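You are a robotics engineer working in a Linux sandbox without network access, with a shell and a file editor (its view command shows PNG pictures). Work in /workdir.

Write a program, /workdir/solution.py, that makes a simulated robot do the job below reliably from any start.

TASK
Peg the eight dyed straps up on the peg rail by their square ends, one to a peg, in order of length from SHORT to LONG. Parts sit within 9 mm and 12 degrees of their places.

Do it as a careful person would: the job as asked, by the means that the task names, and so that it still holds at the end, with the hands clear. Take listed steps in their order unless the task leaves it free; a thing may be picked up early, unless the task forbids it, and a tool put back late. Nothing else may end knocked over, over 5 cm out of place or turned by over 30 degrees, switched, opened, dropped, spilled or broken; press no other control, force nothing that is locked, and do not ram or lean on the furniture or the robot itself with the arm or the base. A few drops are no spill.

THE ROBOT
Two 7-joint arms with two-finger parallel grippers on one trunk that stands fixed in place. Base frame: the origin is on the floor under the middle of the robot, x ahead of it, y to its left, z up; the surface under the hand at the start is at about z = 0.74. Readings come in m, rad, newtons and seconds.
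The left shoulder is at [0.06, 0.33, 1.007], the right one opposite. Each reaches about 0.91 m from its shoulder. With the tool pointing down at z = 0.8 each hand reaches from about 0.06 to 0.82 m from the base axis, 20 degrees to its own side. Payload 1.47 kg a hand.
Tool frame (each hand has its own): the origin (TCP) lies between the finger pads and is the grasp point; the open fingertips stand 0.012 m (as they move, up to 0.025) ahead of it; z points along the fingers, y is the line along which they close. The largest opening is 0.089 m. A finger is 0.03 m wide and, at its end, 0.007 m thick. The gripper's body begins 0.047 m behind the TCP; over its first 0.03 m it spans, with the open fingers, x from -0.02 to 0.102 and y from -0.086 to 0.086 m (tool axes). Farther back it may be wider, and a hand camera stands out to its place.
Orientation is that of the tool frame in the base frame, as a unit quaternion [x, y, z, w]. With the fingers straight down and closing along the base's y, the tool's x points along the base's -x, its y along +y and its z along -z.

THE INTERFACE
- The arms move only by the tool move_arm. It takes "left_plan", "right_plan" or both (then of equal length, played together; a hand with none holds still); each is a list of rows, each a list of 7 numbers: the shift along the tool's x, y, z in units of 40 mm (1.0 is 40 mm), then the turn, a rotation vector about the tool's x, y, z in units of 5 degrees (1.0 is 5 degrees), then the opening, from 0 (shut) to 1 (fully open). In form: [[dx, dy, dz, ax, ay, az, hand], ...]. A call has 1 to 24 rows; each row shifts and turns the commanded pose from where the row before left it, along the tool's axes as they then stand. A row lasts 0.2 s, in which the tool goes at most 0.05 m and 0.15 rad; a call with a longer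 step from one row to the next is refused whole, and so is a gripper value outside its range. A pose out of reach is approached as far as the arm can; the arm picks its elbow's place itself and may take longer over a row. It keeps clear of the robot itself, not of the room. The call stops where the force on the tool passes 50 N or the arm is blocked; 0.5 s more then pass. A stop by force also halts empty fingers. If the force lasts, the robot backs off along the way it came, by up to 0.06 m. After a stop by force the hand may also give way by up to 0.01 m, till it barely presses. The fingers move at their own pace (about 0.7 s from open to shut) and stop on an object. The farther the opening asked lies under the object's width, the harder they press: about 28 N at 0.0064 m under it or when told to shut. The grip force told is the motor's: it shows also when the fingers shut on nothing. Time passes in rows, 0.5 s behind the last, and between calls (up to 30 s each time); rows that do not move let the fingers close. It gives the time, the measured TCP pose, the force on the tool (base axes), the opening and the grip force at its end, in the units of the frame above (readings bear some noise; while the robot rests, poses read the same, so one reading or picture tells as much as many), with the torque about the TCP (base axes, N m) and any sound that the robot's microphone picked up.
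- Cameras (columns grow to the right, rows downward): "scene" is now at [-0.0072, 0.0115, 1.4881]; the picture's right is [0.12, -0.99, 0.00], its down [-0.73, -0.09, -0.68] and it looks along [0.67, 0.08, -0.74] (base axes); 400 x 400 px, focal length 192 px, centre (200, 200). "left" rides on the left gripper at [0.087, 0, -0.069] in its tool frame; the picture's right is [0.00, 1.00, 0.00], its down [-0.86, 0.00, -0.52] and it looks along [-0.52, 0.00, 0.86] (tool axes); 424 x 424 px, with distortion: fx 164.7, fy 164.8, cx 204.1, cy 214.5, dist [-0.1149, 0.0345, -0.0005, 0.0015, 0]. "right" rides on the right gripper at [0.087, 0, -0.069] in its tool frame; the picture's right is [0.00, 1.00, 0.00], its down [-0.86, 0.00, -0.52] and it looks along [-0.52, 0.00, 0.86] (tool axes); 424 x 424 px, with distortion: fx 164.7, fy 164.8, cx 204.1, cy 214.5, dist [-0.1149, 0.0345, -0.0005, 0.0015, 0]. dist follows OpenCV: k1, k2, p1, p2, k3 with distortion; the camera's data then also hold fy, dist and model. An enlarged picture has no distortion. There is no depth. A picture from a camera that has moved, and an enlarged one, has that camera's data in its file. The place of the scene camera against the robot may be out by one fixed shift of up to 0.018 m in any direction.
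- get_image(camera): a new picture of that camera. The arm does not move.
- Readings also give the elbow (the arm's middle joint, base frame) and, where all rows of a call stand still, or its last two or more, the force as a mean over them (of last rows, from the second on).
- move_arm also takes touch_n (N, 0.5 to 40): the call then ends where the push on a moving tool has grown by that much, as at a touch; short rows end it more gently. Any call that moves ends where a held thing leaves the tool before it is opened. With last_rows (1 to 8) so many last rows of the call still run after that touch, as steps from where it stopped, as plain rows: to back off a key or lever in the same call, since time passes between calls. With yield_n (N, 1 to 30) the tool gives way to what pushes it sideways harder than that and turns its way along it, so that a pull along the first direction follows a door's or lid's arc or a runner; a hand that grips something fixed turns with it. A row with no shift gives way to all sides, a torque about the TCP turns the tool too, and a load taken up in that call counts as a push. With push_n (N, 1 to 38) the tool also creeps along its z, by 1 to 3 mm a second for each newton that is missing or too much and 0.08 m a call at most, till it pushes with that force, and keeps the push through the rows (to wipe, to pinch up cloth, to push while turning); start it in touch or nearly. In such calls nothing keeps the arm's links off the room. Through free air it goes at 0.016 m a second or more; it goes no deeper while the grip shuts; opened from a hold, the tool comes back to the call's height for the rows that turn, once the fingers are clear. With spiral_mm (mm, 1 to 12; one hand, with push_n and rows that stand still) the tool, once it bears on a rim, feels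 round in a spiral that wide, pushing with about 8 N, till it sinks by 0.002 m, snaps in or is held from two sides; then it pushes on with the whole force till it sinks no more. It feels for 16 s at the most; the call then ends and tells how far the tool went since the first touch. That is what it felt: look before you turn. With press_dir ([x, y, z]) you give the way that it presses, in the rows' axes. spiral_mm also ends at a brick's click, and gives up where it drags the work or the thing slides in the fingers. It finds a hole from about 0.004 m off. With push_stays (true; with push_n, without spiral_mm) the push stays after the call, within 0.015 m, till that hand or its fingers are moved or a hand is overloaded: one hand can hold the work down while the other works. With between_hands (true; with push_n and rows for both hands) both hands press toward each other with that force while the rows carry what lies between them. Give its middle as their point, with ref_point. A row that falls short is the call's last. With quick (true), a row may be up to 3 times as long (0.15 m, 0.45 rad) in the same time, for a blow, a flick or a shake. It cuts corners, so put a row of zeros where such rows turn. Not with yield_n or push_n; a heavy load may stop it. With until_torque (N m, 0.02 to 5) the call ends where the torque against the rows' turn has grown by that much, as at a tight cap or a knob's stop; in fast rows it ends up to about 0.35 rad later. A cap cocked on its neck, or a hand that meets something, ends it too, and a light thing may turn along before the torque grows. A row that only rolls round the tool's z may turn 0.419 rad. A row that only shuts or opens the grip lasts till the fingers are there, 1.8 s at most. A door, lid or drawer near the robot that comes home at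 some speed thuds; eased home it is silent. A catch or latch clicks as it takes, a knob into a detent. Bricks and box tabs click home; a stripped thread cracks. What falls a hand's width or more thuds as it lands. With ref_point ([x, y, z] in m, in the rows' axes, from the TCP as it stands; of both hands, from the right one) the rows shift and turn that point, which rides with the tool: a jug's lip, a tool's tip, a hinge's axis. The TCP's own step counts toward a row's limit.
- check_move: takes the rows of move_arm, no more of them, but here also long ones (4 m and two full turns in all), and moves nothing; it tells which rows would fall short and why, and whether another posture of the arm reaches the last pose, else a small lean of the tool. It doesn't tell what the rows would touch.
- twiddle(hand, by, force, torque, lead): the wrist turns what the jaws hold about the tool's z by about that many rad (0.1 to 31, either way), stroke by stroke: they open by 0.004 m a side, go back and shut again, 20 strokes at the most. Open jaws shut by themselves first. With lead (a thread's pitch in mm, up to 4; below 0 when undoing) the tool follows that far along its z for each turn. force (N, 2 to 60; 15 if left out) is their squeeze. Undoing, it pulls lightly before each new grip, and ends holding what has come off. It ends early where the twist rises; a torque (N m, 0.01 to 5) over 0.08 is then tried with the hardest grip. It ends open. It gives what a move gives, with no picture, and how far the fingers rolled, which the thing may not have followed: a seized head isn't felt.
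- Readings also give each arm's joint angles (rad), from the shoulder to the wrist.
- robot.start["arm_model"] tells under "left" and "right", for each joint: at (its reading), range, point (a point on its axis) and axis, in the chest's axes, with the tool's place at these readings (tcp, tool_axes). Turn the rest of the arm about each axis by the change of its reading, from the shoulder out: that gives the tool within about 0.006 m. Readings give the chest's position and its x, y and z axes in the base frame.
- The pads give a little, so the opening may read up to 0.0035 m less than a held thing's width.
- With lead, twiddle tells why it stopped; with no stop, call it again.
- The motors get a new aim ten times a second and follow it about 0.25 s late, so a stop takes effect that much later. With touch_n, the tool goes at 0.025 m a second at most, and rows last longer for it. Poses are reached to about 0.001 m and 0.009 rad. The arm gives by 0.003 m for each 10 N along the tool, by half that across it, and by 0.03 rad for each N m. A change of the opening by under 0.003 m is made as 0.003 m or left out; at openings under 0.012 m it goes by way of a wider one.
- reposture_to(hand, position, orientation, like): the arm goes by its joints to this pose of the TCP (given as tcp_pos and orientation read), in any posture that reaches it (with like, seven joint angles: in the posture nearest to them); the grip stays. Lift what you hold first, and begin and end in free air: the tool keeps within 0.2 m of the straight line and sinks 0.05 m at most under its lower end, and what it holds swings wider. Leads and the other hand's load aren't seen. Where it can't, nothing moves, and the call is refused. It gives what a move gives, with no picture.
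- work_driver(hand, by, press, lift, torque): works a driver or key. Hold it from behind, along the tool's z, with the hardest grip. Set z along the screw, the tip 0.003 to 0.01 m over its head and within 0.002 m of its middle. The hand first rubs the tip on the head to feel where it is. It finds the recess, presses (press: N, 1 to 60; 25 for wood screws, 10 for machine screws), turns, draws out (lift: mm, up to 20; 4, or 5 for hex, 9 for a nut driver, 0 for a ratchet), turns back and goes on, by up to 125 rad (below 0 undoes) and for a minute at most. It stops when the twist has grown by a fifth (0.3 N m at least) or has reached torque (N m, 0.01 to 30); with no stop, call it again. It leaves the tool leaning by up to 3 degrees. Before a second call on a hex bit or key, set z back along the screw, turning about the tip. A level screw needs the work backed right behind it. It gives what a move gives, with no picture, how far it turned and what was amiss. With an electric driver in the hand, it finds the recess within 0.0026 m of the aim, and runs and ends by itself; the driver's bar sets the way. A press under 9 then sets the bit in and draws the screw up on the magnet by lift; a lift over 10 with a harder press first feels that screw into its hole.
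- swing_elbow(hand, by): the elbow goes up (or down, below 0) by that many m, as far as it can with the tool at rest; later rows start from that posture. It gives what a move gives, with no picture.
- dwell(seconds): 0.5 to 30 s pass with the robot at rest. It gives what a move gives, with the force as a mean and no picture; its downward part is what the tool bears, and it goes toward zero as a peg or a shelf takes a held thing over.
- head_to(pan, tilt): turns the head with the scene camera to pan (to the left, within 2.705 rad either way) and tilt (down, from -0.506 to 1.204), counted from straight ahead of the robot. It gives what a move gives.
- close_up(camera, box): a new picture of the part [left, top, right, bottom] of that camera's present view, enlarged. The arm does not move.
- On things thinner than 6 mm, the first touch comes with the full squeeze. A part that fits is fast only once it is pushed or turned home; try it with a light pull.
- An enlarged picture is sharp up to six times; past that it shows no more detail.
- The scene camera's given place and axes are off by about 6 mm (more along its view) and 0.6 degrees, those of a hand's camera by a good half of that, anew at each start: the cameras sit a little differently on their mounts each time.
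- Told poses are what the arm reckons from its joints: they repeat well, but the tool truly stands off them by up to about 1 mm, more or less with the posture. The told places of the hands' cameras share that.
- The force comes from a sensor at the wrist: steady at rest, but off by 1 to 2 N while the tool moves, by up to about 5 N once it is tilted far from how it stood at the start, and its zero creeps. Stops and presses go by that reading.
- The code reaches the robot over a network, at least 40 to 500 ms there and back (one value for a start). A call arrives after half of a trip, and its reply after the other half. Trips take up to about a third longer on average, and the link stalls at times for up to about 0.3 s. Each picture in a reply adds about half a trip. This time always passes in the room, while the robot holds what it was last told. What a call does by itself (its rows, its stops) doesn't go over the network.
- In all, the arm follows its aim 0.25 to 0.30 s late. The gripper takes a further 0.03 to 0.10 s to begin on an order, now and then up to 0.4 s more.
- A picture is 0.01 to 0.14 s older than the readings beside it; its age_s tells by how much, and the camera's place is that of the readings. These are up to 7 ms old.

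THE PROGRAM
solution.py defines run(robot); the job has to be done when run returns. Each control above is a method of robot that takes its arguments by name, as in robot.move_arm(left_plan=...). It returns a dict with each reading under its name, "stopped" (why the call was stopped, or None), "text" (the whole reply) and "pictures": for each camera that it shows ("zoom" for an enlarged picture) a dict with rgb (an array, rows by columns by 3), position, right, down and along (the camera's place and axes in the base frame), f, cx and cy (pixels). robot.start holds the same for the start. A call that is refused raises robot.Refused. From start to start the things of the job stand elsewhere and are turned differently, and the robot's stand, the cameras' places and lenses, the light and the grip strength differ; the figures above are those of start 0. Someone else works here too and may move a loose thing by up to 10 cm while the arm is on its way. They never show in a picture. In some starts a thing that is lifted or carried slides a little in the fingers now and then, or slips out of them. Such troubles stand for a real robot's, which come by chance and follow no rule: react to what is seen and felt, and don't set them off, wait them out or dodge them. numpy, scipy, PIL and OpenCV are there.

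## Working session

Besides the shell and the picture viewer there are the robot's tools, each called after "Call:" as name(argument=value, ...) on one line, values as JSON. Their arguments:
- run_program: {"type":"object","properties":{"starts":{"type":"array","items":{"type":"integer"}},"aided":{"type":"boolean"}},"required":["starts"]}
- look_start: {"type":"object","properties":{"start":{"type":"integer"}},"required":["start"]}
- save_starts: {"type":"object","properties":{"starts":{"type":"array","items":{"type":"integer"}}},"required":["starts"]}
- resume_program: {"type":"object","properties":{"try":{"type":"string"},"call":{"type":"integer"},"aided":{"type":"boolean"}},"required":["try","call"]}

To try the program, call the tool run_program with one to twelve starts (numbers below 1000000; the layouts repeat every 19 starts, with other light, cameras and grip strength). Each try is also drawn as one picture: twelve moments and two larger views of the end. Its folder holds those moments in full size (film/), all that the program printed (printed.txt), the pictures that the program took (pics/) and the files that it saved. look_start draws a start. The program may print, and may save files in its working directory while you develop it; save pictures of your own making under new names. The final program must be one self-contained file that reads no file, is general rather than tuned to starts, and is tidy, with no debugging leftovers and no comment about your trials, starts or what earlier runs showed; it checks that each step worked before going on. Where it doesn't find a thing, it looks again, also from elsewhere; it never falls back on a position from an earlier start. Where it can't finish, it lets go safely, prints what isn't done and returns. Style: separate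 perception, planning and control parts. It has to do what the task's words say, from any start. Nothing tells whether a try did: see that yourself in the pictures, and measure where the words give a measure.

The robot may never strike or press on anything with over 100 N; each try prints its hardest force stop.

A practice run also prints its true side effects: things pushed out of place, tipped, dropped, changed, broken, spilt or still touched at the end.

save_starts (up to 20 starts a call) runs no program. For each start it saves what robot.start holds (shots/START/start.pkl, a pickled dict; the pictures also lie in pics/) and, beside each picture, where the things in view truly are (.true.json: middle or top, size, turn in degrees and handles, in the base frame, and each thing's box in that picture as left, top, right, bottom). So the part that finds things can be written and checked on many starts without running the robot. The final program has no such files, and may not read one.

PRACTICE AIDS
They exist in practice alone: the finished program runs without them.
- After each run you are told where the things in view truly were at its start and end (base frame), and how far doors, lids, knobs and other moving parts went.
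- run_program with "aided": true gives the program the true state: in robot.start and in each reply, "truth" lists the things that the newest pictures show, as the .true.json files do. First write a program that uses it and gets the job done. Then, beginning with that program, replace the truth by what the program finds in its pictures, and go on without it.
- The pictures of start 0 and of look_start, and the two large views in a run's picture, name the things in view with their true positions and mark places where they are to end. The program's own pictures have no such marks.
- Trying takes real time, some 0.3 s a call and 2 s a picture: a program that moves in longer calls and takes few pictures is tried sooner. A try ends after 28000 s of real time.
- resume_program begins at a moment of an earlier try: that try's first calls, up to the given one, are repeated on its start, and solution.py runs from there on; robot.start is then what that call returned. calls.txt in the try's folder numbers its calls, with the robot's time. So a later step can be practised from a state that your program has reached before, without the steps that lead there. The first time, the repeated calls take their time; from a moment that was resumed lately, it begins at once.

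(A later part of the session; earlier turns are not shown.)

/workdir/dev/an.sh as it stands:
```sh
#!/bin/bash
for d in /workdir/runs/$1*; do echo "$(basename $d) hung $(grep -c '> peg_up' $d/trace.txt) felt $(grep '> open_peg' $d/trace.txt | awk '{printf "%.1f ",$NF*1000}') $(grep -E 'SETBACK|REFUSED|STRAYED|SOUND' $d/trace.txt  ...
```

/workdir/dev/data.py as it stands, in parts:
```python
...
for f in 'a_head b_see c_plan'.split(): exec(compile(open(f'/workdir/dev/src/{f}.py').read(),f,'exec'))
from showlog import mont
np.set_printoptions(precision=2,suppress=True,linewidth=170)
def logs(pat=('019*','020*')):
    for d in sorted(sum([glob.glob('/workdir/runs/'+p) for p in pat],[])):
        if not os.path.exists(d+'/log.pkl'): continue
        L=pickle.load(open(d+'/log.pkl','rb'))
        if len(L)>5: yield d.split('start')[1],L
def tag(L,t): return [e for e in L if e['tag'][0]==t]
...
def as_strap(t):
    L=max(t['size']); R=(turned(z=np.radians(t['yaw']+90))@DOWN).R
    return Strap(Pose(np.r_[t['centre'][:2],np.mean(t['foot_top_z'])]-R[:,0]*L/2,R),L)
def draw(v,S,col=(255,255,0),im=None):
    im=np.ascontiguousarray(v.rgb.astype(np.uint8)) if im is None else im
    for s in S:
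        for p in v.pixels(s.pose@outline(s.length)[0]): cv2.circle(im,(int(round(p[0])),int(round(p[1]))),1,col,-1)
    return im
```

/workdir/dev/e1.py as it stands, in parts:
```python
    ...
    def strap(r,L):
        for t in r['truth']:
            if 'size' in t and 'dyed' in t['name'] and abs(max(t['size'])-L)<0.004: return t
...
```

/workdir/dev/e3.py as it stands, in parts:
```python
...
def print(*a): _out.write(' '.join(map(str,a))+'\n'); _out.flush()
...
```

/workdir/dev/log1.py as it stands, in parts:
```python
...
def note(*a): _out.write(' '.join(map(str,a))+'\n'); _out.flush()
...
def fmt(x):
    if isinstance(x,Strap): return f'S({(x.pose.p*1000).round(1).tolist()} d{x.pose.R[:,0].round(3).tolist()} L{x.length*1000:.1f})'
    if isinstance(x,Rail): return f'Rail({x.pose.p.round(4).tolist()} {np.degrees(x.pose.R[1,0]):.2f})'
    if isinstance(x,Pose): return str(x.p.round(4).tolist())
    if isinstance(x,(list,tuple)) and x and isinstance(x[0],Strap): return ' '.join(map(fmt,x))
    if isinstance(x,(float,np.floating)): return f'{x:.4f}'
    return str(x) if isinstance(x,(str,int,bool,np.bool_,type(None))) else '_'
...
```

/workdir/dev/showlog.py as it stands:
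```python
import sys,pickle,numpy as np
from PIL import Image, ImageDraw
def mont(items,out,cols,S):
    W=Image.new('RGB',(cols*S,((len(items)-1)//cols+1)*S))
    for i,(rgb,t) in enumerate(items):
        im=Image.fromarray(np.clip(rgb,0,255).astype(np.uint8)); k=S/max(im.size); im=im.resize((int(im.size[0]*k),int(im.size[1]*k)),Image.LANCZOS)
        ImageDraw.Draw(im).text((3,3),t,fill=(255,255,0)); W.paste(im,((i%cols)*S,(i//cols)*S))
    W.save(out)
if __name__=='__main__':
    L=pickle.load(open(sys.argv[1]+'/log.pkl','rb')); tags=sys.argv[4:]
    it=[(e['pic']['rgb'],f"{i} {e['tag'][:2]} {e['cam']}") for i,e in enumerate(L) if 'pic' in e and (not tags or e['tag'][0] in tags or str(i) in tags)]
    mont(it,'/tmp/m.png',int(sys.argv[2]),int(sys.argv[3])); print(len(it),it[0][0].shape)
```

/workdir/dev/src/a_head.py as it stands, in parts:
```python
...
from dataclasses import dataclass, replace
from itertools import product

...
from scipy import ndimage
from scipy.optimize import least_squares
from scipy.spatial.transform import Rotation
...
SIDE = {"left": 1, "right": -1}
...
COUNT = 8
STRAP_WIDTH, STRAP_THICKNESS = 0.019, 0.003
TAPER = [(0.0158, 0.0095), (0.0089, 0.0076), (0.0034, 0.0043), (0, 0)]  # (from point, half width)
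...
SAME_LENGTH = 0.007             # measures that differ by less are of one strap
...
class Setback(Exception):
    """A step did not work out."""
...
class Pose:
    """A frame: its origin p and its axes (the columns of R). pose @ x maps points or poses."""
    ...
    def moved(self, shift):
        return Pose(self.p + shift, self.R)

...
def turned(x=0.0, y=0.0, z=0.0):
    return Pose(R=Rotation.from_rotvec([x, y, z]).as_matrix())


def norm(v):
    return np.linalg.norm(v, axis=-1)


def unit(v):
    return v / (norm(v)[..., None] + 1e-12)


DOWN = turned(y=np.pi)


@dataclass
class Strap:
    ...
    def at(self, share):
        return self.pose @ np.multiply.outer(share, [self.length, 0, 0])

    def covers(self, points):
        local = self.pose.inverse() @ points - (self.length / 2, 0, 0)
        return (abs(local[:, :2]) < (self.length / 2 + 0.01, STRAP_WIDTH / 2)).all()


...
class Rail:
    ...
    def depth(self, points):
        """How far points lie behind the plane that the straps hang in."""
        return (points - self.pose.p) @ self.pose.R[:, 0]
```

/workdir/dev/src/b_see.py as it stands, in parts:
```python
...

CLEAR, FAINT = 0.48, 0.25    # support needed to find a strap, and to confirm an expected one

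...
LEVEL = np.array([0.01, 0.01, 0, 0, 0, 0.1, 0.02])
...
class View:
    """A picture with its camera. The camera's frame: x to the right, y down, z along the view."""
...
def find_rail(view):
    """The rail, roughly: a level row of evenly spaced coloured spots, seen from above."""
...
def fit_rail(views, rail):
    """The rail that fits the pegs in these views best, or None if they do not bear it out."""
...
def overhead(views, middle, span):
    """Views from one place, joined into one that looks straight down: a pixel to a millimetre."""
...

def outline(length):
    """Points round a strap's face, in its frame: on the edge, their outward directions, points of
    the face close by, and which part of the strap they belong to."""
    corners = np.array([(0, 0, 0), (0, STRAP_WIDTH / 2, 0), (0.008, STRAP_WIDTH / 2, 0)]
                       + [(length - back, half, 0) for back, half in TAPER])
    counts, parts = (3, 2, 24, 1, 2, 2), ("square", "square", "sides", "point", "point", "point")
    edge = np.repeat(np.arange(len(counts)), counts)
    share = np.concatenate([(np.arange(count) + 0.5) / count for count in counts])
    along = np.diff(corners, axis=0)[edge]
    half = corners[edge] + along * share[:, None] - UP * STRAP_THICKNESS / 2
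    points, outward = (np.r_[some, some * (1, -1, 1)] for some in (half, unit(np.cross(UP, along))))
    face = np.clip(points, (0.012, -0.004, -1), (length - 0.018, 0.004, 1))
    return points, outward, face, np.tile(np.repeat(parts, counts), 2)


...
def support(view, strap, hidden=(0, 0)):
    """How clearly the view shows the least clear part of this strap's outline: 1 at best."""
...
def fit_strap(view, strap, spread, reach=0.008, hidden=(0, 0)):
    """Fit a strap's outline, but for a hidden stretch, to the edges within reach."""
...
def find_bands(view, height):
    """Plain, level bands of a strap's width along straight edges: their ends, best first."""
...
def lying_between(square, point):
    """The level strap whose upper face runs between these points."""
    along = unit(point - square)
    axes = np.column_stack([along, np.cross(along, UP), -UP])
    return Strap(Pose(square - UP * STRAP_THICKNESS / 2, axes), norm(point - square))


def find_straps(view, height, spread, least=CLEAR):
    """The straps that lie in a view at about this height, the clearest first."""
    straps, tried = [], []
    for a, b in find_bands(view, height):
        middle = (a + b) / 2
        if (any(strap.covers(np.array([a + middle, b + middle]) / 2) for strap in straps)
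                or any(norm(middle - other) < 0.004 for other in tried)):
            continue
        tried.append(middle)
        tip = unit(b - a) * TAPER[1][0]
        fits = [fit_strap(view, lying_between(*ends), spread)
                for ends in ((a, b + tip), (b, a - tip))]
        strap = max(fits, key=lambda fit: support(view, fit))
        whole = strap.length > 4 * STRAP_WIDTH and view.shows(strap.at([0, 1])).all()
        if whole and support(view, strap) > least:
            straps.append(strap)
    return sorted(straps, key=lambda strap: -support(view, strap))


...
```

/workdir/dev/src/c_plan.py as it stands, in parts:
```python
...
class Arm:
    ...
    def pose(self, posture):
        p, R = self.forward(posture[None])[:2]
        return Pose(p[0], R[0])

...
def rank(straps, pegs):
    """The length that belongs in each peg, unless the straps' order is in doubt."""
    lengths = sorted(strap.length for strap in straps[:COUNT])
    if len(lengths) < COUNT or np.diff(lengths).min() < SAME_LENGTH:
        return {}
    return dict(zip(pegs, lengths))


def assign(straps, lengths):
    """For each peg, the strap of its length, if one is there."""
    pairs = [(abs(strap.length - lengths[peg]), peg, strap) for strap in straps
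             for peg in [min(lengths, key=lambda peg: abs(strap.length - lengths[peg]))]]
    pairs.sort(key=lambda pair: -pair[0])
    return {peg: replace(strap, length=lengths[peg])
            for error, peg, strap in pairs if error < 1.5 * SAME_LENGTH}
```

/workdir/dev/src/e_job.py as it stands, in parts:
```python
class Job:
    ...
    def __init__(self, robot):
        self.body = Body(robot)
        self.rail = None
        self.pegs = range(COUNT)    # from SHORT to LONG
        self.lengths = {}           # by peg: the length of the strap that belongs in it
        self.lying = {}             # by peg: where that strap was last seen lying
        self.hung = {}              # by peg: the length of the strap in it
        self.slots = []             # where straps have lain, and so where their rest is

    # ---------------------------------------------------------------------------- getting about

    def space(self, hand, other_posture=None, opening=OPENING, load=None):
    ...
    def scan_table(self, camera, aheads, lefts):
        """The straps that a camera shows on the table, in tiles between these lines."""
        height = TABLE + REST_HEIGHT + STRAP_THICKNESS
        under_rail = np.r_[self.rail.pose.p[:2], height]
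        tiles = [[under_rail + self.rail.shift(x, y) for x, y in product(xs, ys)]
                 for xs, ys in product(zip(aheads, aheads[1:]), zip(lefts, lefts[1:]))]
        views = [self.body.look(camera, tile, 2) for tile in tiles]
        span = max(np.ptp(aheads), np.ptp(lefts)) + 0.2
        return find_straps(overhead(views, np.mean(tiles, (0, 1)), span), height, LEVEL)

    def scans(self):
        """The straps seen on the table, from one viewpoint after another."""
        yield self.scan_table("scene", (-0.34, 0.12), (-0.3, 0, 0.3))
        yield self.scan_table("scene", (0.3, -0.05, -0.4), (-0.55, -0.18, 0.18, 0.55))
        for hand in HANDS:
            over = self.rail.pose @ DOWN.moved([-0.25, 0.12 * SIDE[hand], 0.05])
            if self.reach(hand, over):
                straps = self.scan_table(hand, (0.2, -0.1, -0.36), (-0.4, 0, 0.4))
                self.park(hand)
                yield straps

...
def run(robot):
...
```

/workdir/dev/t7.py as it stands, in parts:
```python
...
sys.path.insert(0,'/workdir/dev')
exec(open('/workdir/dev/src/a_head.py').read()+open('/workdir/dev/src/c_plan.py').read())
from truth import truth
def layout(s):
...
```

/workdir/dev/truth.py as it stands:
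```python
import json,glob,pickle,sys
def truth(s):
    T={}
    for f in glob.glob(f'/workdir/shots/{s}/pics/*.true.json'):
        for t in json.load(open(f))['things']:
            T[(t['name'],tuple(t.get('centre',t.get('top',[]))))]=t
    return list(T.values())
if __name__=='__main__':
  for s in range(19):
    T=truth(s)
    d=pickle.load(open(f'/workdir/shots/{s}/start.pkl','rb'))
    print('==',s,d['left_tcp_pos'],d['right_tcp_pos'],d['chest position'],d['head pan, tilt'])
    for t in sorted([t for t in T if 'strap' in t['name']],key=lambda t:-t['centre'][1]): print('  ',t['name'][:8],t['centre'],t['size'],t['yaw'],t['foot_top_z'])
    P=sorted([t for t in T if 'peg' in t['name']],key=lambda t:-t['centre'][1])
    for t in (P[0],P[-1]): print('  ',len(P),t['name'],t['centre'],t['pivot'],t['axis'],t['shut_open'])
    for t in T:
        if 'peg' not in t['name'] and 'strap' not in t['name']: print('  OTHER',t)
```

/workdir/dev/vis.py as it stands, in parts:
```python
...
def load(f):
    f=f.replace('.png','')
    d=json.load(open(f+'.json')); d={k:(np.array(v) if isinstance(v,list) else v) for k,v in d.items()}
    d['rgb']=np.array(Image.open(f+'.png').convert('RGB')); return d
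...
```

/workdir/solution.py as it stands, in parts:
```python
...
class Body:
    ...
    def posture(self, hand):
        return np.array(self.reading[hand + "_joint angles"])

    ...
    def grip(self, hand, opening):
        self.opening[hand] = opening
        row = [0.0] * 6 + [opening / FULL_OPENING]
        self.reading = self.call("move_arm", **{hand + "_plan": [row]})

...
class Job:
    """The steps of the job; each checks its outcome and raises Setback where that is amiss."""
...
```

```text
truly, parts that move: seventh rail peg jaw turns from 0 (shut) to 27 (open) degrees: -0 at the start, -0 to 20.4 on the way, 5.3 at the end; eighth rail peg jaw turns from 0 (shut) to 27 (open) degrees: -0 at the start, -0 to 20.1 on the way, 5.2 at the end; sixth rail peg jaw turns from 0 (shut) to 27 (open) degrees: -0 at the start, -0 to 18.2 on the way, 5 at the end; fifth rail peg jaw turns from 0 (shut) to 27 (open) degrees: -0 at the start, -0 to 21.2 on the way, 5.4 at the end; second rail peg jaw turns from 0 (shut) to 27 (open) degrees: -0 at the start, -0 to 17.7 on the way, 4.7 at the end; first rail peg jaw turns from 0 (shut) to 27 (open) degrees: -0 at the start, -0 to 20.3 on the way, 5.2 at the end; third rail peg jaw turns from 0 (shut) to 27 (open) degrees: -0 at the start, -0 to 17.9 on the way, 4.7 at the end; fourth rail peg jaw turns from 0 (shut) to 27 (open) degrees: -0 at the start, -0 to 17.1 on the way, 4.9 at the end
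All straps hang in their pegs, from SHORT to LONG.

start 216003: the program ran to its end; ended at 503 s after 362 calls; force stops 0; side effects: none; picture: runs/026_start216003/film.png
truly, at the start (base frame, m): black dyed short strap middle [0.586, -0.022, 0.759], turned -97.0 degrees; brown dyed short strap middle [0.611, 0.184, 0.759], turned -97.0 degrees; black dyed short strap middle [0.574, -0.126, 0.759], turned -97.0 degrees; beige dyed short strap middle [0.598, 0.081, 0.759], turned -97.0 degrees; brown dyed short strap middle [0.617, 0.236, 0.759], turned -97.0 degrees; black dyed short strap middle [0.58, -0.074, 0.759], turned -97.0 degrees; red dyed short strap middle [0.604, 0.133, 0.759], turned -97.0 degrees; black dyed short strap middle [0.592, 0.029, 0.759], turned -97.0 degrees; third rail peg jaw middle [0.775, 0.14, 1.022], turned to -0.0 degrees (shut 0.0, open 27.0); second rail peg jaw middle [0.775, 0.2, 1.022], turned to -0.0 degrees (shut 0.0, open 27.0); eighth rail peg jaw middle [0.775, -0.16, 1.022], turned to -0.0 degrees (shut 0.0, open 27.0); seventh rail peg jaw middle [0.775, -0.1, 1.022], turned to -0.0 degrees (shut 0.0, open 27.0); fourth rail peg jaw middle [0.775, 0.08, 1.022], turned to -0.0 degrees (shut 0.0, open 27.0); first rail peg jaw middle [0.775, 0.26, 1.022], turned to -0.0 degrees (shut 0.0, open 27.0)
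truly, at the end (base frame, m): black dyed short strap middle [0.779, 0.26, 0.956], turned -90.0 degrees; brown dyed short strap middle [0.779, 0.2, 0.949], turned -90.0 degrees; black dyed short strap middle [0.779, 0.14, 0.943], turned -90.0 degrees; beige dyed short strap middle [0.779, 0.081, 0.935], turned -90.0 degrees; brown dyed short strap middle [0.779, 0.019, 0.925], turned -90.0 degrees; black dyed short strap middle [0.779, -0.04, 0.919], turned -90.0 degrees; red dyed short strap middle [0.779, -0.1, 0.912], turned -90.0 degrees; black dyed short strap middle [0.779, -0.16, 0.905], turned -90.0 degrees
truly, parts that move: third rail peg jaw turns from 0 (shut) to 27 (open) degrees: -0 at the start, -0 to 18.3 on the way, 4.8 at the end; second rail peg jaw turns from 0 (shut) to 27 (open) degrees: -0 at the start, -0 to 17.4 on the way, 4.9 at the end; eighth rail peg jaw turns from 0 (shut) to 27 (open) degrees: -0 at the start, -0 to 19.7 on the way, 5.2 at the end; seventh rail peg jaw turns from 0 (shut) to 27 (open) degrees: -0 at the start, -0 to 21.3 on the way, 5.4 at the end; fourth rail peg jaw turns from 0 (shut) to 27 (open) degrees: -0 at the start, -0 to 21.9 on the way, 5.4 at the end; first rail peg jaw turns from 0 (shut) to 27 (open) degrees: -0 at the start, -0 to 15.9 on the way, 5.2 at the end; fifth rail peg jaw turns from 0 (shut) to 27 (open) degrees: -0 at the start, -0 to 21.8 on the way, 5.5 at the end; sixth rail peg jaw turns from 0 (shut) to 27 (open) degrees: -0 at the start, -0 to 16.7 on the way, 4.8 at the end
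All straps hang in their pegs, from SHORT to LONG.

start 327777: the program ran to its end; ended at 485 s after 353 calls; force stops 0; side effects: none; picture: runs/026_start327777/film.png
truly, at the start (base frame, m): black dyed short strap middle [0.608, -0.033, 0.759], turned -86.0 degrees; brown dyed short strap middle [0.593, 0.174, 0.759], turned -86.0 degrees; black dyed short strap middle [0.615, -0.137, 0.759], turned -86.0 degrees; beige dyed short strap middle [0.6, 0.07, 0.759], turned -86.0 degrees; brown dyed short strap middle [0.589, 0.226, 0.759], turned -86.0 degrees; black dyed short strap middle [0.611, -0.085, 0.759], turned -86.0 degrees; red dyed short strap middle [0.597, 0.122, 0.759], turned -86.0 degrees; black dyed short strap middle [0.604, 0.018, 0.759], turned -86.0 degrees; third rail peg jaw middle [0.725, 0.14, 1.022], turned to -0.0 degrees (shut 0.0, open 27.0); second rail peg jaw middle [0.725, 0.2, 1.022], turned to -0.0 degrees (shut 0.0, open 27.0); fourth rail peg jaw middle [0.725, 0.08, 1.022], turned to -0.0 degrees (shut 0.0, open 27.0); first rail peg jaw middle [0.725, 0.26, 1.022], turned to -0.0 degrees (shut 0.0, open 27.0); eighth rail peg jaw middle [0.725, -0.16, 1.022], turned to -0.0 degrees (shut 0.0, open 27.0); seventh rail peg jaw middle [0.725, -0.1, 1.022], turned to -0.0 degrees (shut 0.0, open 27.0); fifth rail peg jaw middle [0.725, 0.02, 1.022], turned to -0.0 degrees (shut 0.0, open 27.0); sixth rail peg jaw middle [0.725, -0.04, 1.022], turned to -0.0 degrees (shut 0.0, open 27.0)
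truly, at the end (base frame, m): black dyed short strap middle [0.729, 0.26, 0.957], turned -90.0 degrees; brown dyed short strap middle [0.729, 0.199, 0.949], turned -90.0 degrees; black dyed short strap middle [0.729, 0.14, 0.942], turned -90.0 degrees; beige dyed short strap middle [0.729, 0.079, 0.934], turned -90.0 degrees; brown dyed short strap middle [0.729, 0.019, 0.928], turned -90.0 degrees; black dyed short strap middle [0.729, -0.041, 0.92], turned -90.0 degrees; red dyed short strap middle [0.729, -0.1, 0.914], turned -90.0 degrees; black dyed short strap middle [0.729, -0.16, 0.906], turned -90.0 degrees; first rail peg jaw middle [0.725, 0.26, 1.022], turned to 5.4 degrees (shut 0.0, open 27.0); second rail peg jaw middle [0.725, 0.2, 1.022], turned to 5.3 degrees (shut 0.0, open 27.0); eighth rail peg jaw middle [0.725, -0.16, 1.022], turned to 4.8 degrees (shut 0.0, open 27.0)
truly, parts that move: third rail peg jaw turns from 0 (shut) to 27 (open) degrees: -0 at the start, -0 to 18.8 on the way, 4.9 at the end; second rail peg jaw turns from 0 (shut) to 27 (open) degrees: -0 at the start, -0 to 20.2 on the way, 5.3 at the end; fourth rail peg jaw turns from 0 (shut) to 27 (open) degrees: -0 at the start, -0 to 19.2 on the way, 5.1 at the end; first rail peg jaw turns from 0 (shut) to 27 (open) degrees: -0 at the start, -0 to 17.8 on the way, 5.4 at the end; eighth rail peg jaw turns from 0 (shut) to 27 (open) degrees: -0 at the start, -0 to 18.3 on the way, 4.8 at the end; seventh rail peg jaw turns from 0 (shut) to 27 (open) degrees: -0 at the start, -0 to 19.6 on the way, 5.2 at the end; fifth rail peg jaw turns from 0 (shut) to 27 (open) degrees: -0 at the start, -0 to 17.6 on the way, 4.8 at the end; sixth rail peg jaw turns from 0 (shut) to 27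 (open) degrees: -0 at the start, -0 to 20.4 on the way, 5.4 at the end
All straps hang in their pegs, from SHORT to LONG.
```

```bash
cd /workdir; dev/an.sh 026; grep -E 'scan_table|fit_rail' runs/026_start3110/trace.txt | sed -E 's/ d\[[^]]*\]//g' | cut -c1-420; python3 dev/showlog.py runs/026_start3110 7 250 scan_table
```

```text
026_start1008 hung 8 felt 0.3 0.5 0.5 0.6 0.3 0.6 0.4 0.9  
026_start105000 hung 8 felt -0.5 -0.6 -0.3 -0.5 -0.4 -0.7 -1.0 -0.6  
026_start2035 hung 8 felt 1.1 0.4 0.2 -0.1 0.7 -0.3 0.1 -0.0  
026_start216003 hung 8 felt 0.3 0.2 -0.9 0.1 1.1 0.9 1.0 1.6  
026_start3110 hung 0 felt  
026_start327777 hung 8 felt 0.7 0.7 1.1 1.0 1.7 2.0 2.2 2.4  
026_start4508 hung 8 felt 0.8 0.8 0.5 0.5 -0.4 -0.3 -0.1 -0.2  
026_start5799 hung 8 felt 0.3 -0.1 -1.1 -1.8 -1.8 -2.1 -2.5 -2.8  
026_start61234 hung 8 felt 0.1 -0.4 -0.4 -0.6 -1.0 -0.5 -0.6 -0.6  
026_start72006 hung 8 felt 0.6 0.9 1.3 0.7 0.5 0.6 0.4 -0.1  
026_start83109 hung 8 felt -0.2 -0.3 0.3 -0.4 -0.1 -0.6 -1.1 -0.5  
026_start94561 hung 8 felt 1.2 0.6 1.0 0.4 0.4 0.1 -0.6 -0.6  
> fit_rail Rail([0.7379, 0.0582, 1.0377] 0.44) -> Rail([0.7388, 0.0578, 1.0367] 0.32)
> fit_rail Rail([0.7388, 0.0578, 1.0367] 0.32) -> Rail([0.7305, 0.0507, 1.0272] 0.11)
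pic 6 scan_table scene
pic 7 scan_table scene
> scan_table scene -> S([728.0, 134.2, 759.5] L200.1) S([679.9, -20.9, 759.5] L110.7) S([704.9, 82.6, 759.5] L155.9) S([733.8, 30.0, 759.5] L216.9) S([715.9, 238.5, 759.5] L171.0) S([691.9, 186.9, 759.5] L125.4) S([692.9, -125.3, 759.5] L141.8)
pic 8 scan_table scene
pic 9 scan_table scene
pic 10 scan_table scene
pic 11 scan_table scene
pic 12 scan_table scene
pic 13 scan_table scene
> scan_table scene -> S([727.8, 134.1, 759.5] L199.6) S([705.0, 82.6, 759.5] L156.0) S([1240.1, 38.9, 759.5] L158.9) S([679.8, -20.9, 759.5] L110.3) S([733.9, 29.9, 759.5] L217.1) S([1240.3, -60.0, 759.5] L158.9) S([1240.1, 140.6, 759.5] L160.1) S([691.5, 186.9, 759.5] L125.0) S([715.8, 238.4, 759.5] L170.8) S([1241.0, -165.0, 759.5] L158.8) S([692.6, -125.4, 759.5] L141.5) S([1237.7, 245.0, 759.5] L163.2) S([1241.9,
pic 14 scan_table left
pic 15 scan_table left
pic 16 scan_table left
pic 17 scan_table left
> scan_table left -> S([694.0, 81.5, 759.5] L149.1) S([708.3, -74.1, 759.5] L182.9) S([684.7, -125.4, 759.5] L138.4) S([673.0, -21.3, 759.5] L108.6) S([721.2, 133.1, 759.5] L196.8) S([725.8, 29.2, 759.5] L212.5) S([710.2, 236.1, 759.5] L169.0)
pic 18 scan_table right
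pic 19 scan_table right
pic 20 scan_table right
pic 21 scan_table right
> scan_table right -> S([725.3, 133.3, 759.5] L197.0) S([703.1, 81.8, 759.5] L154.5) S([689.8, -125.5, 759.5] L139.8) S([714.2, 236.8, 759.5] L168.5) S([713.6, -74.1, 759.5] L184.4) S([677.5, -21.4, 759.5] L108.9) S([690.5, 185.5, 759.5] L123.8) S([697.1, 29.9, 759.5] L180.3)
16 (400, 400, 3)
```

View /tmp/m.png

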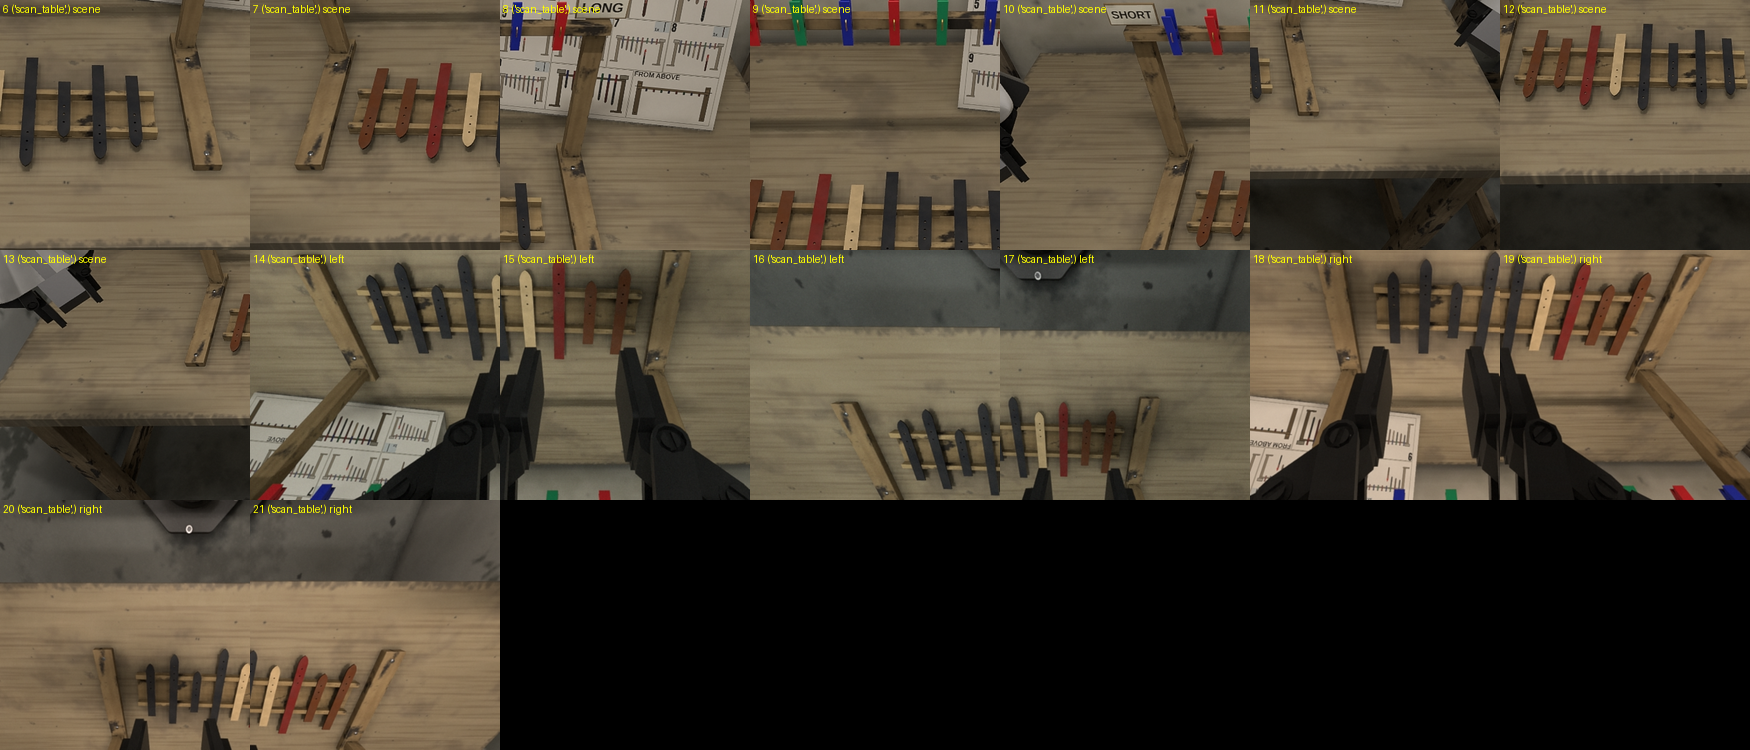

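```bash
cd /workdir/dev; cat > p11.py <<'E'
from data import *
L=dict(logs(['026_start3110']))['3110']
V=[View(e['pic'],Pose(e['cor'])) for e in tag(L,'scan_table')[:2]]
o=overhead(V,np.array([0.7305-0.11,0.0505,0.761]),0.8); it=[]
for a,b in find_bands(o,0.761):
    if abs((a+b)[1]/2+0.073)<0.015:
        tip=unit(b-a)*TAPER[1][0]
        F=[fit_strap(o,lying_between(*e),LEVEL) for e in ((a,b+tip),(b,a-tip))]
        print(a[:2]*1000,b[:2]*1000,[(f.pose.p[:2]*1000,round(f.length,3),round(float(support(o,f)),2)) for f in F])
        it+=[(draw(o,[f])[270:530,470:580],'') for f in F]
mont(it[:4],'/tmp/m.png',4,400)
E
python3 p11.py
```

```text
[531.48 -70.38] [715.45 -73.56] [(array([532.11, -69.77]), np.float64(0.188), 0.29), (array([716.6 , -73.71]), np.float64(0.198), 0.3)]
[714.79 -73.44] [532.81 -70.41] [(array([716.59, -73.76]), np.float64(0.188), 0.65), (array([532.15, -69.76]), np.float64(0.188), 0.29)]
[714.09 -73.58] [534.13 -69.43] [(array([716.59, -73.76]), np.float64(0.188), 0.66), (array([536.84, -69.69]), np.float64(0.183), 0.36)]
[534.83 -69.48] [714.78 -73.64] [(array([536.8, -69.7]), np.float64(0.184), 0.36), (array([716.59, -73.76]), np.float64(0.188), 0.66)]
[714.58 -73.78] [534.63 -69.47] [(array([716.59, -73.76]), np.float64(0.188), 0.66), (array([533.13, -69.68]), np.float64(0.187), 0.32)]
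[537.37 -68.94] [715.28 -74.69] [(array([536.88, -69.73]), np.float64(0.184), 0.36), (array([716.59, -73.76]), np.float64(0.188), 0.65)]
[587.61 -73.42] [537.86 -68.44] [(array([589.91, -70.72]), np.float64(0.061), 0.44), (array([537.87, -70.13]), np.float64(0.075), 0.21)]
```

View /tmp/m.png

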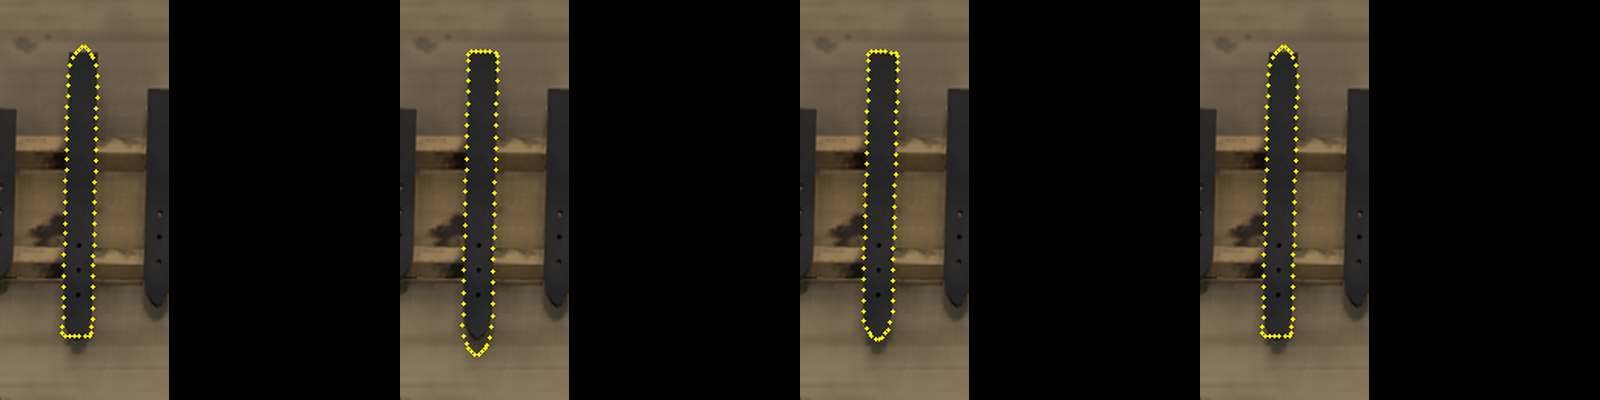

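```bash
cd /workdir; python3 - <<'E'
p='dev/src/b_see.py'; s=open(p).read()
s=s.replace('''                or any(norm(middle - other) < 0.004 for other in tried)):
            continue
        tried.append(middle)
        tip = unit(b - a) * TAPER[1][0]
        fits = [fit_strap(view, lying_between(*ends), spread)
                for ends in ((a, b + tip), (b, a - tip))]
''','''                or sum(norm(middle - other) < 0.004 for other in tried) > 1):
            continue
        tried.append(middle)
        fits = [fit_strap(view, lying_between(square, end + tip * unit(end - square)), spread)
                for square, end in ((a, b), (b, a)) for tip in (0, 0.008)]
''')
open(p,'w').write(s)
p='dev/src/e_job.py'; s=open(p).read()
s=s.replace('''        return find_straps(overhead(views, np.mean(tiles, (0, 1)), span), height, LEVEL)
''','''        straps = find_straps(overhead(views, np.mean(tiles, (0, 1)), span), height, LEVEL)
        return [strap for strap in straps if self.rail.depth(strap.at(0.5)) < max(aheads)]
''')
s=s.replace('(0.3, -0.05, -0.4), (-0.55','(0.2, -0.1, -0.4), (-0.55')
s=s.replace('''self.rail.pose @ DOWN.moved([-0.25, 0.12 * SIDE[hand], 0.05])''','''self.rail.pose @ turned(y=2.75).moved([-0.16, 0.1 * SIDE[hand], 0.03])''')
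s=s.replace('''(0.2, -0.1, -0.36), (-0.4, 0, 0.4))''','''(0.15, -0.1, -0.33), (-0.33, 0, 0.33))''')
s=s.replace('''        self.lying = {}
        for straps in self.scans() if len(self.hung) < COUNT else ():
            self.lengths = self.lengths or rank(straps, self.pegs)
            seen = assign(straps, self.lengths) if self.lengths else {}
            self.lying = {**{peg: seen[peg] for peg in seen if peg not in self.hung}, **self.lying}
''','''        self.lying, straps = {}, []
        for seen in self.scans() if len(self.hung) < COUNT else ():
            straps = seen + [strap for strap in straps
                             if not any(other.covers(strap.at([0.5])) for other in seen)]
            self.lengths = self.lengths or rank(straps, self.pegs)
            self.lying = assign(straps, {peg: length for peg, length in self.lengths.items()
                                         if peg not in self.hung})
''')
open(p,'w').write(s)
p='dev/src/c_plan.py'; s=open(p).read()
s=s[:s.index('def assign')]+'''def assign(straps, lengths):
    """For each peg, the strap of its length, if one is there."""
    pegs = list(lengths)
    errors = np.subtract.outer([strap.length for strap in straps], list(lengths.values()))
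    errors = np.minimum(abs(errors) / (1.5 * SAME_LENGTH), 1)
    return {pegs[j]: replace(straps[i], length=lengths[pegs[j]])
            for i, j in zip(*linear_sum_assignment(errors)) if errors[i, j] < 1}
'''
open(p,'w').write(s)
p='dev/src/a_head.py'; s=open(p).read()
s=s.replace('import least_squares','import least_squares, linear_sum_assignment').replace('''DOWN = turned(y=np.pi)


''','')
open(p,'w').write(s)
E
sed -i 's/^from showlog import mont/from showlog import mont\nDOWN=turned(y=np.pi)/' dev/data.py; head -12 dev/t7.py
cat > dev/p12.py <<'E'
from data import *
rng=np.random.default_rng(int(sys.argv[1])); D=[];Sup=[];F=[];bad=[];n=0;t0=time.time()
def aug(vs,k):
    g=rng.uniform(0.75,1.25)*rng.uniform(0.93,1.07,3); b=rng.uniform(0.1,1.2); nz=rng.uniform(0,3)
    for v in vs:
        if k: v.rgb=np.clip(cv2.GaussianBlur(v.rgb,(0,0),b)*g+rng.normal(0,nz,v.rgb.shape),0,255).astype(np.float32)
TR={}
for s,L in logs(sys.argv[2:] or ('019*','020*','025*','026*')):
    T=[as_strap(t) for t in __import__('json').load(open(glob.glob(f'/workdir/shots/{int(s)%19}/pics/*scene.true.json')[0]))if 'dyed' in t['name']]
    for k in (0,1,2):
        if tag(L,'tile'):
            P=tag(L,'rail')[0]['p']; r=fit_rail([View(tag(L,'railzoom')[0]['pic'])],find_rail(View(tag(L,'wide')[0]['pic'])))
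            V=[View(e['pic']) for e in tag(L,'tile')[:2]]
            for v in V: v.pose=v.pose.moved(P-r.pose.p)
        else: V=[View(e['pic'],Pose(e['cor'])) for e in tag(L,'scan_table')[:2]]
        aug(V,k); o=overhead(V,np.r_[np.mean([t.at(0.5) for t in T],0)[:2]+rng.normal(0,0.01,2),0.761],0.8)
        S=find_straps(o,0.761,LEVEL); ok=0; n+=1
        for x in S:
            t=min(T,key=lambda t:norm(t.pose.p-x.pose.p))
            if norm(t.pose.p-x.pose.p)<0.012: D.append((x.length-t.length)*1000); Sup.append(support(o,x)); ok+=abs(D[-1])<5
            else: F.append((s,x.pose.p[:2],round(x.length,3),round(float(support(o,x)),2)))
        if ok<8: bad.append((draw(o,S)[200:600,150:650],f'{s} {k} {len(T)}'))
print(n,len(bad),len(D),'dL',np.percentile(D,[0,1,50,99,100]),'sup',np.sort(Sup)[:5],'false',F[:6],(time.time()-t0)/n); bad and mont(bad[:4],f'/tmp/m{sys.argv[1]}.png',4,480)
E
cd dev; python3 p12.py 0 '019*' '020*' & python3 p12.py 1 '025*' '026*'; wait
```

```text
import sys,pickle,time
sys.path.insert(0,'/workdir/dev')
exec(open('/workdir/dev/src/a_head.py').read()+open('/workdir/dev/src/c_plan.py').read())
from truth import truth
def layout(s):
    T=truth(s); t=[t for t in T if 'pivot' in t][0]; k='first second third fourth fifth sixth seventh eighth'.split().index(t['name'].split()[0])
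    rail=Rail(Pose([t['pivot'][0],t['pivot'][1]+0.06*k-0.21,1.025]))
    S=[]
    for t in T:
        if 'dyed' in t['name']:
            L=max(t['size']); R=(turned(z=np.radians(t['yaw']+90))@DOWN).R
            S.append(Strap(Pose(np.r_[t['centre'][:2],0.7595]-R[:,0]*L/2,R),L))Traceback (most recent call last):
  File "/workdir/dev/p12.py", line 9, in <module>
    T=[as_strap(t) for t in __import__('json').load(open(glob.glob(f'/workdir/shots/{int(s)%19}/pics/*scene.true.json')[0]))if 'dyed' in t['name']]
                                                                                                                                         ~^^^^^^^^
TypeError: string indices must be integers, not 'str'
Traceback (most recent call last):
  File "/workdir/dev/p12.py", line 9, in <module>
    T=[as_strap(t) for t in __import__('json').load(open(glob.glob(f'/workdir/shots/{int(s)%19}/pics/*scene.true.json')[0]))if 'dyed' in t['name']]
                                                                                                                                         ~^^^^^^^^
TypeError: string indices must be integers, not 'str'
```

```bash
cd /workdir/dev; sed -i 's/^from truth import truth/from truth import truth\nDOWN=turned(y=np.pi)/' t7.py; python3 - <<'E'
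s=open('p12.py').read().split('\n')
s[8]="    T=layout(int(s)%19)[1]"; s[0]+="\nfrom t7 import layout"
open('p12.py','w').write('\n'.join(s))
E
export OMP_NUM_THREADS=1 OPENBLAS_NUM_THREADS=1; python3 p12.py 0 '019*' '020*' & python3 p12.py 1 '025*' '026*'; wait
```

```text
42 0 336 dL [-2.98 -1.6   0.3   2.34  2.52] sup [0.49 0.5  0.5  0.52 0.52] false [('216003', array([0.43, 0.03]), np.float64(0.332), 0.5)] 10.525006243160792
Still running in the background as job /tmp/bash_jobs.1000/ccc8869b332e (pid 4487).
```

```bash
cat /tmp/bash_jobs.1000/ccc8869b332e/stdout; cd /workdir/dev; cat > p13.py <<'E'
from data import *
import cProfile,pstats
L=dict(logs(['026_start216003']))['216003']
V=[View(e['pic'],Pose(e['cor'])) for e in tag(L,'scan_table')[:2]]
o=overhead(V,np.array([0.78-0.11,0.0505,0.761]),0.8)
print(len(find_bands(o,0.761)))
cProfile.run('S=find_straps(o,0.761,LEVEL,0.3)','/tmp/prof'); pstats.Stats('/tmp/prof').sort_stats('cumtime').print_stats(12)
print([(round(x.length,3),round(float(support(o,x)),2)) for x in S])
E
python3 p13.py | cut -c1-70,150-260 | grep -v '^$'
```

```text
42 0 336 dL [-2.98 -1.6   0.3   2.34  2.52] sup [0.49 0.5  0.5  0.52 0.52] false [('216003', array([0.43, 0.03]), np.float64(0.332), 0.5)] 10.525006243160792
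39 0 312 dL [-3.09 -2.46 -0.28  2.25  3.03] sup [0.5  0.5  0.52 0.52 0.54] false [('11', array([0.43, 0.01]), np.float64(0.346), 0.48)] 16.599913022457024
56
Sun Jan  3 07:58:15 2027    /tmp/prof
         5388931 function calls (5355592 primitive calls) in 10.968 se
   Ordered by: cumulative time
   List reduced from 293 to 12 due to restriction <12>
   ncalls  tottime  percall  cumtime  percall filename:lineno(function
        1    0.000    0.000   10.968   10.968 {built-in method builtin
        1    0.000    0.000   10.968   10.968 <string>:1(<module>)
        1    0.001    0.001   10.967   10.967 b_see:284(find_straps)
       36    0.005    0.000   10.405    0.289 b_see:222(fit_strap)
    15336    0.277    0.000    7.535    0.000 b_see:230(misfit)
[(np.float64(0.2), 0.76), (np.float64(0.11), 0.72), (np.float64(0.156)), 0.66), (np.float64(0.217), 0.65), (np.float64(0.187), 0.63), (np.float64(0.331), 0.42)]
```

```bash
cd /workdir; python3 - <<'E'
p='dev/src/b_see.py'; s=open(p).read()
s=s.replace("CLEAR, FAINT = 0.48","CLEAR, FAINT = 0.44").replace("def outline(length):","@lru_cache\ndef outline(length):")
s=s.replace("whole = strap.length > 4 * STRAP_WIDTH and","whole = 0.08 < strap.length < 0.27 and")
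open(p,'w').write(s)
p='dev/src/a_head.py'; s=open(p).read()
s=s.replace("from itertools","from functools import lru_cache\nfrom itertools"); open(p,'w').write(s)
E
cat > dev/fault1.py <<'E'

_pu=Job.peg_up; _pick=Job.pick; _hang=Job.hang; _tr=Job.travel
def peg_up(s,peg,attempt):
    s.fault=FAULTS.pop(peg,('',))
    if s.fault[0]=='moved': s.lying[peg]=replace(s.lying[peg],pose=s.lying[peg].pose.moved(s.fault[1]))
    return _pu(s,peg,attempt)
def drop(s,h): note('FAULT drop'); s.fault=('',); s.body.grip(h,0.024); s.body.grip(h,0)
def pick(s,h,strap,moves):
    if s.fault[0]=='slide':
        d=Pose([s.fault[1],0,0.013])@turned(y=np.radians(s.fault[2]))@Pose([0,0,-0.013]); note('FAULT',s.fault)
        r=_pick(s,h,strap,[m@d for m in moves]); note('true',fmt(r)); return replace(r,pose=d@r.pose)
    r=_pick(s,h,strap,moves)
    if s.fault[0]=='lift': drop(s,h); raise Setback('fault')
    return r
def travel(s,h,q,load=None):
    if load and s.fault[0]=='mid':
        _tr(s,h,(q+s.body.posture(h))/2,load); drop(s,h); raise Setback('fault')
    return _tr(s,h,q,load)
def hang(s,h,held,peg):
    if s.fault[0]=='stage': drop(s,h)
    return _hang(s,h,held,peg)
Job.peg_up,Job.pick,Job.hang,Job.travel=peg_up,pick,hang,travel
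E
(cat dev/src/[a-e]_*.py dev/log1.py dev/fault1.py; echo "FAULTS={0:('slide',0.012,0),1:('moved',[0.03,0.06,0]),2:('slide',-0.02,7),3:('lift',),4:('slide',0.005,-4),5:('mid',),6:('slide',0,12),7:('stage',)}") > solution.py
```

```text
(no output)
```

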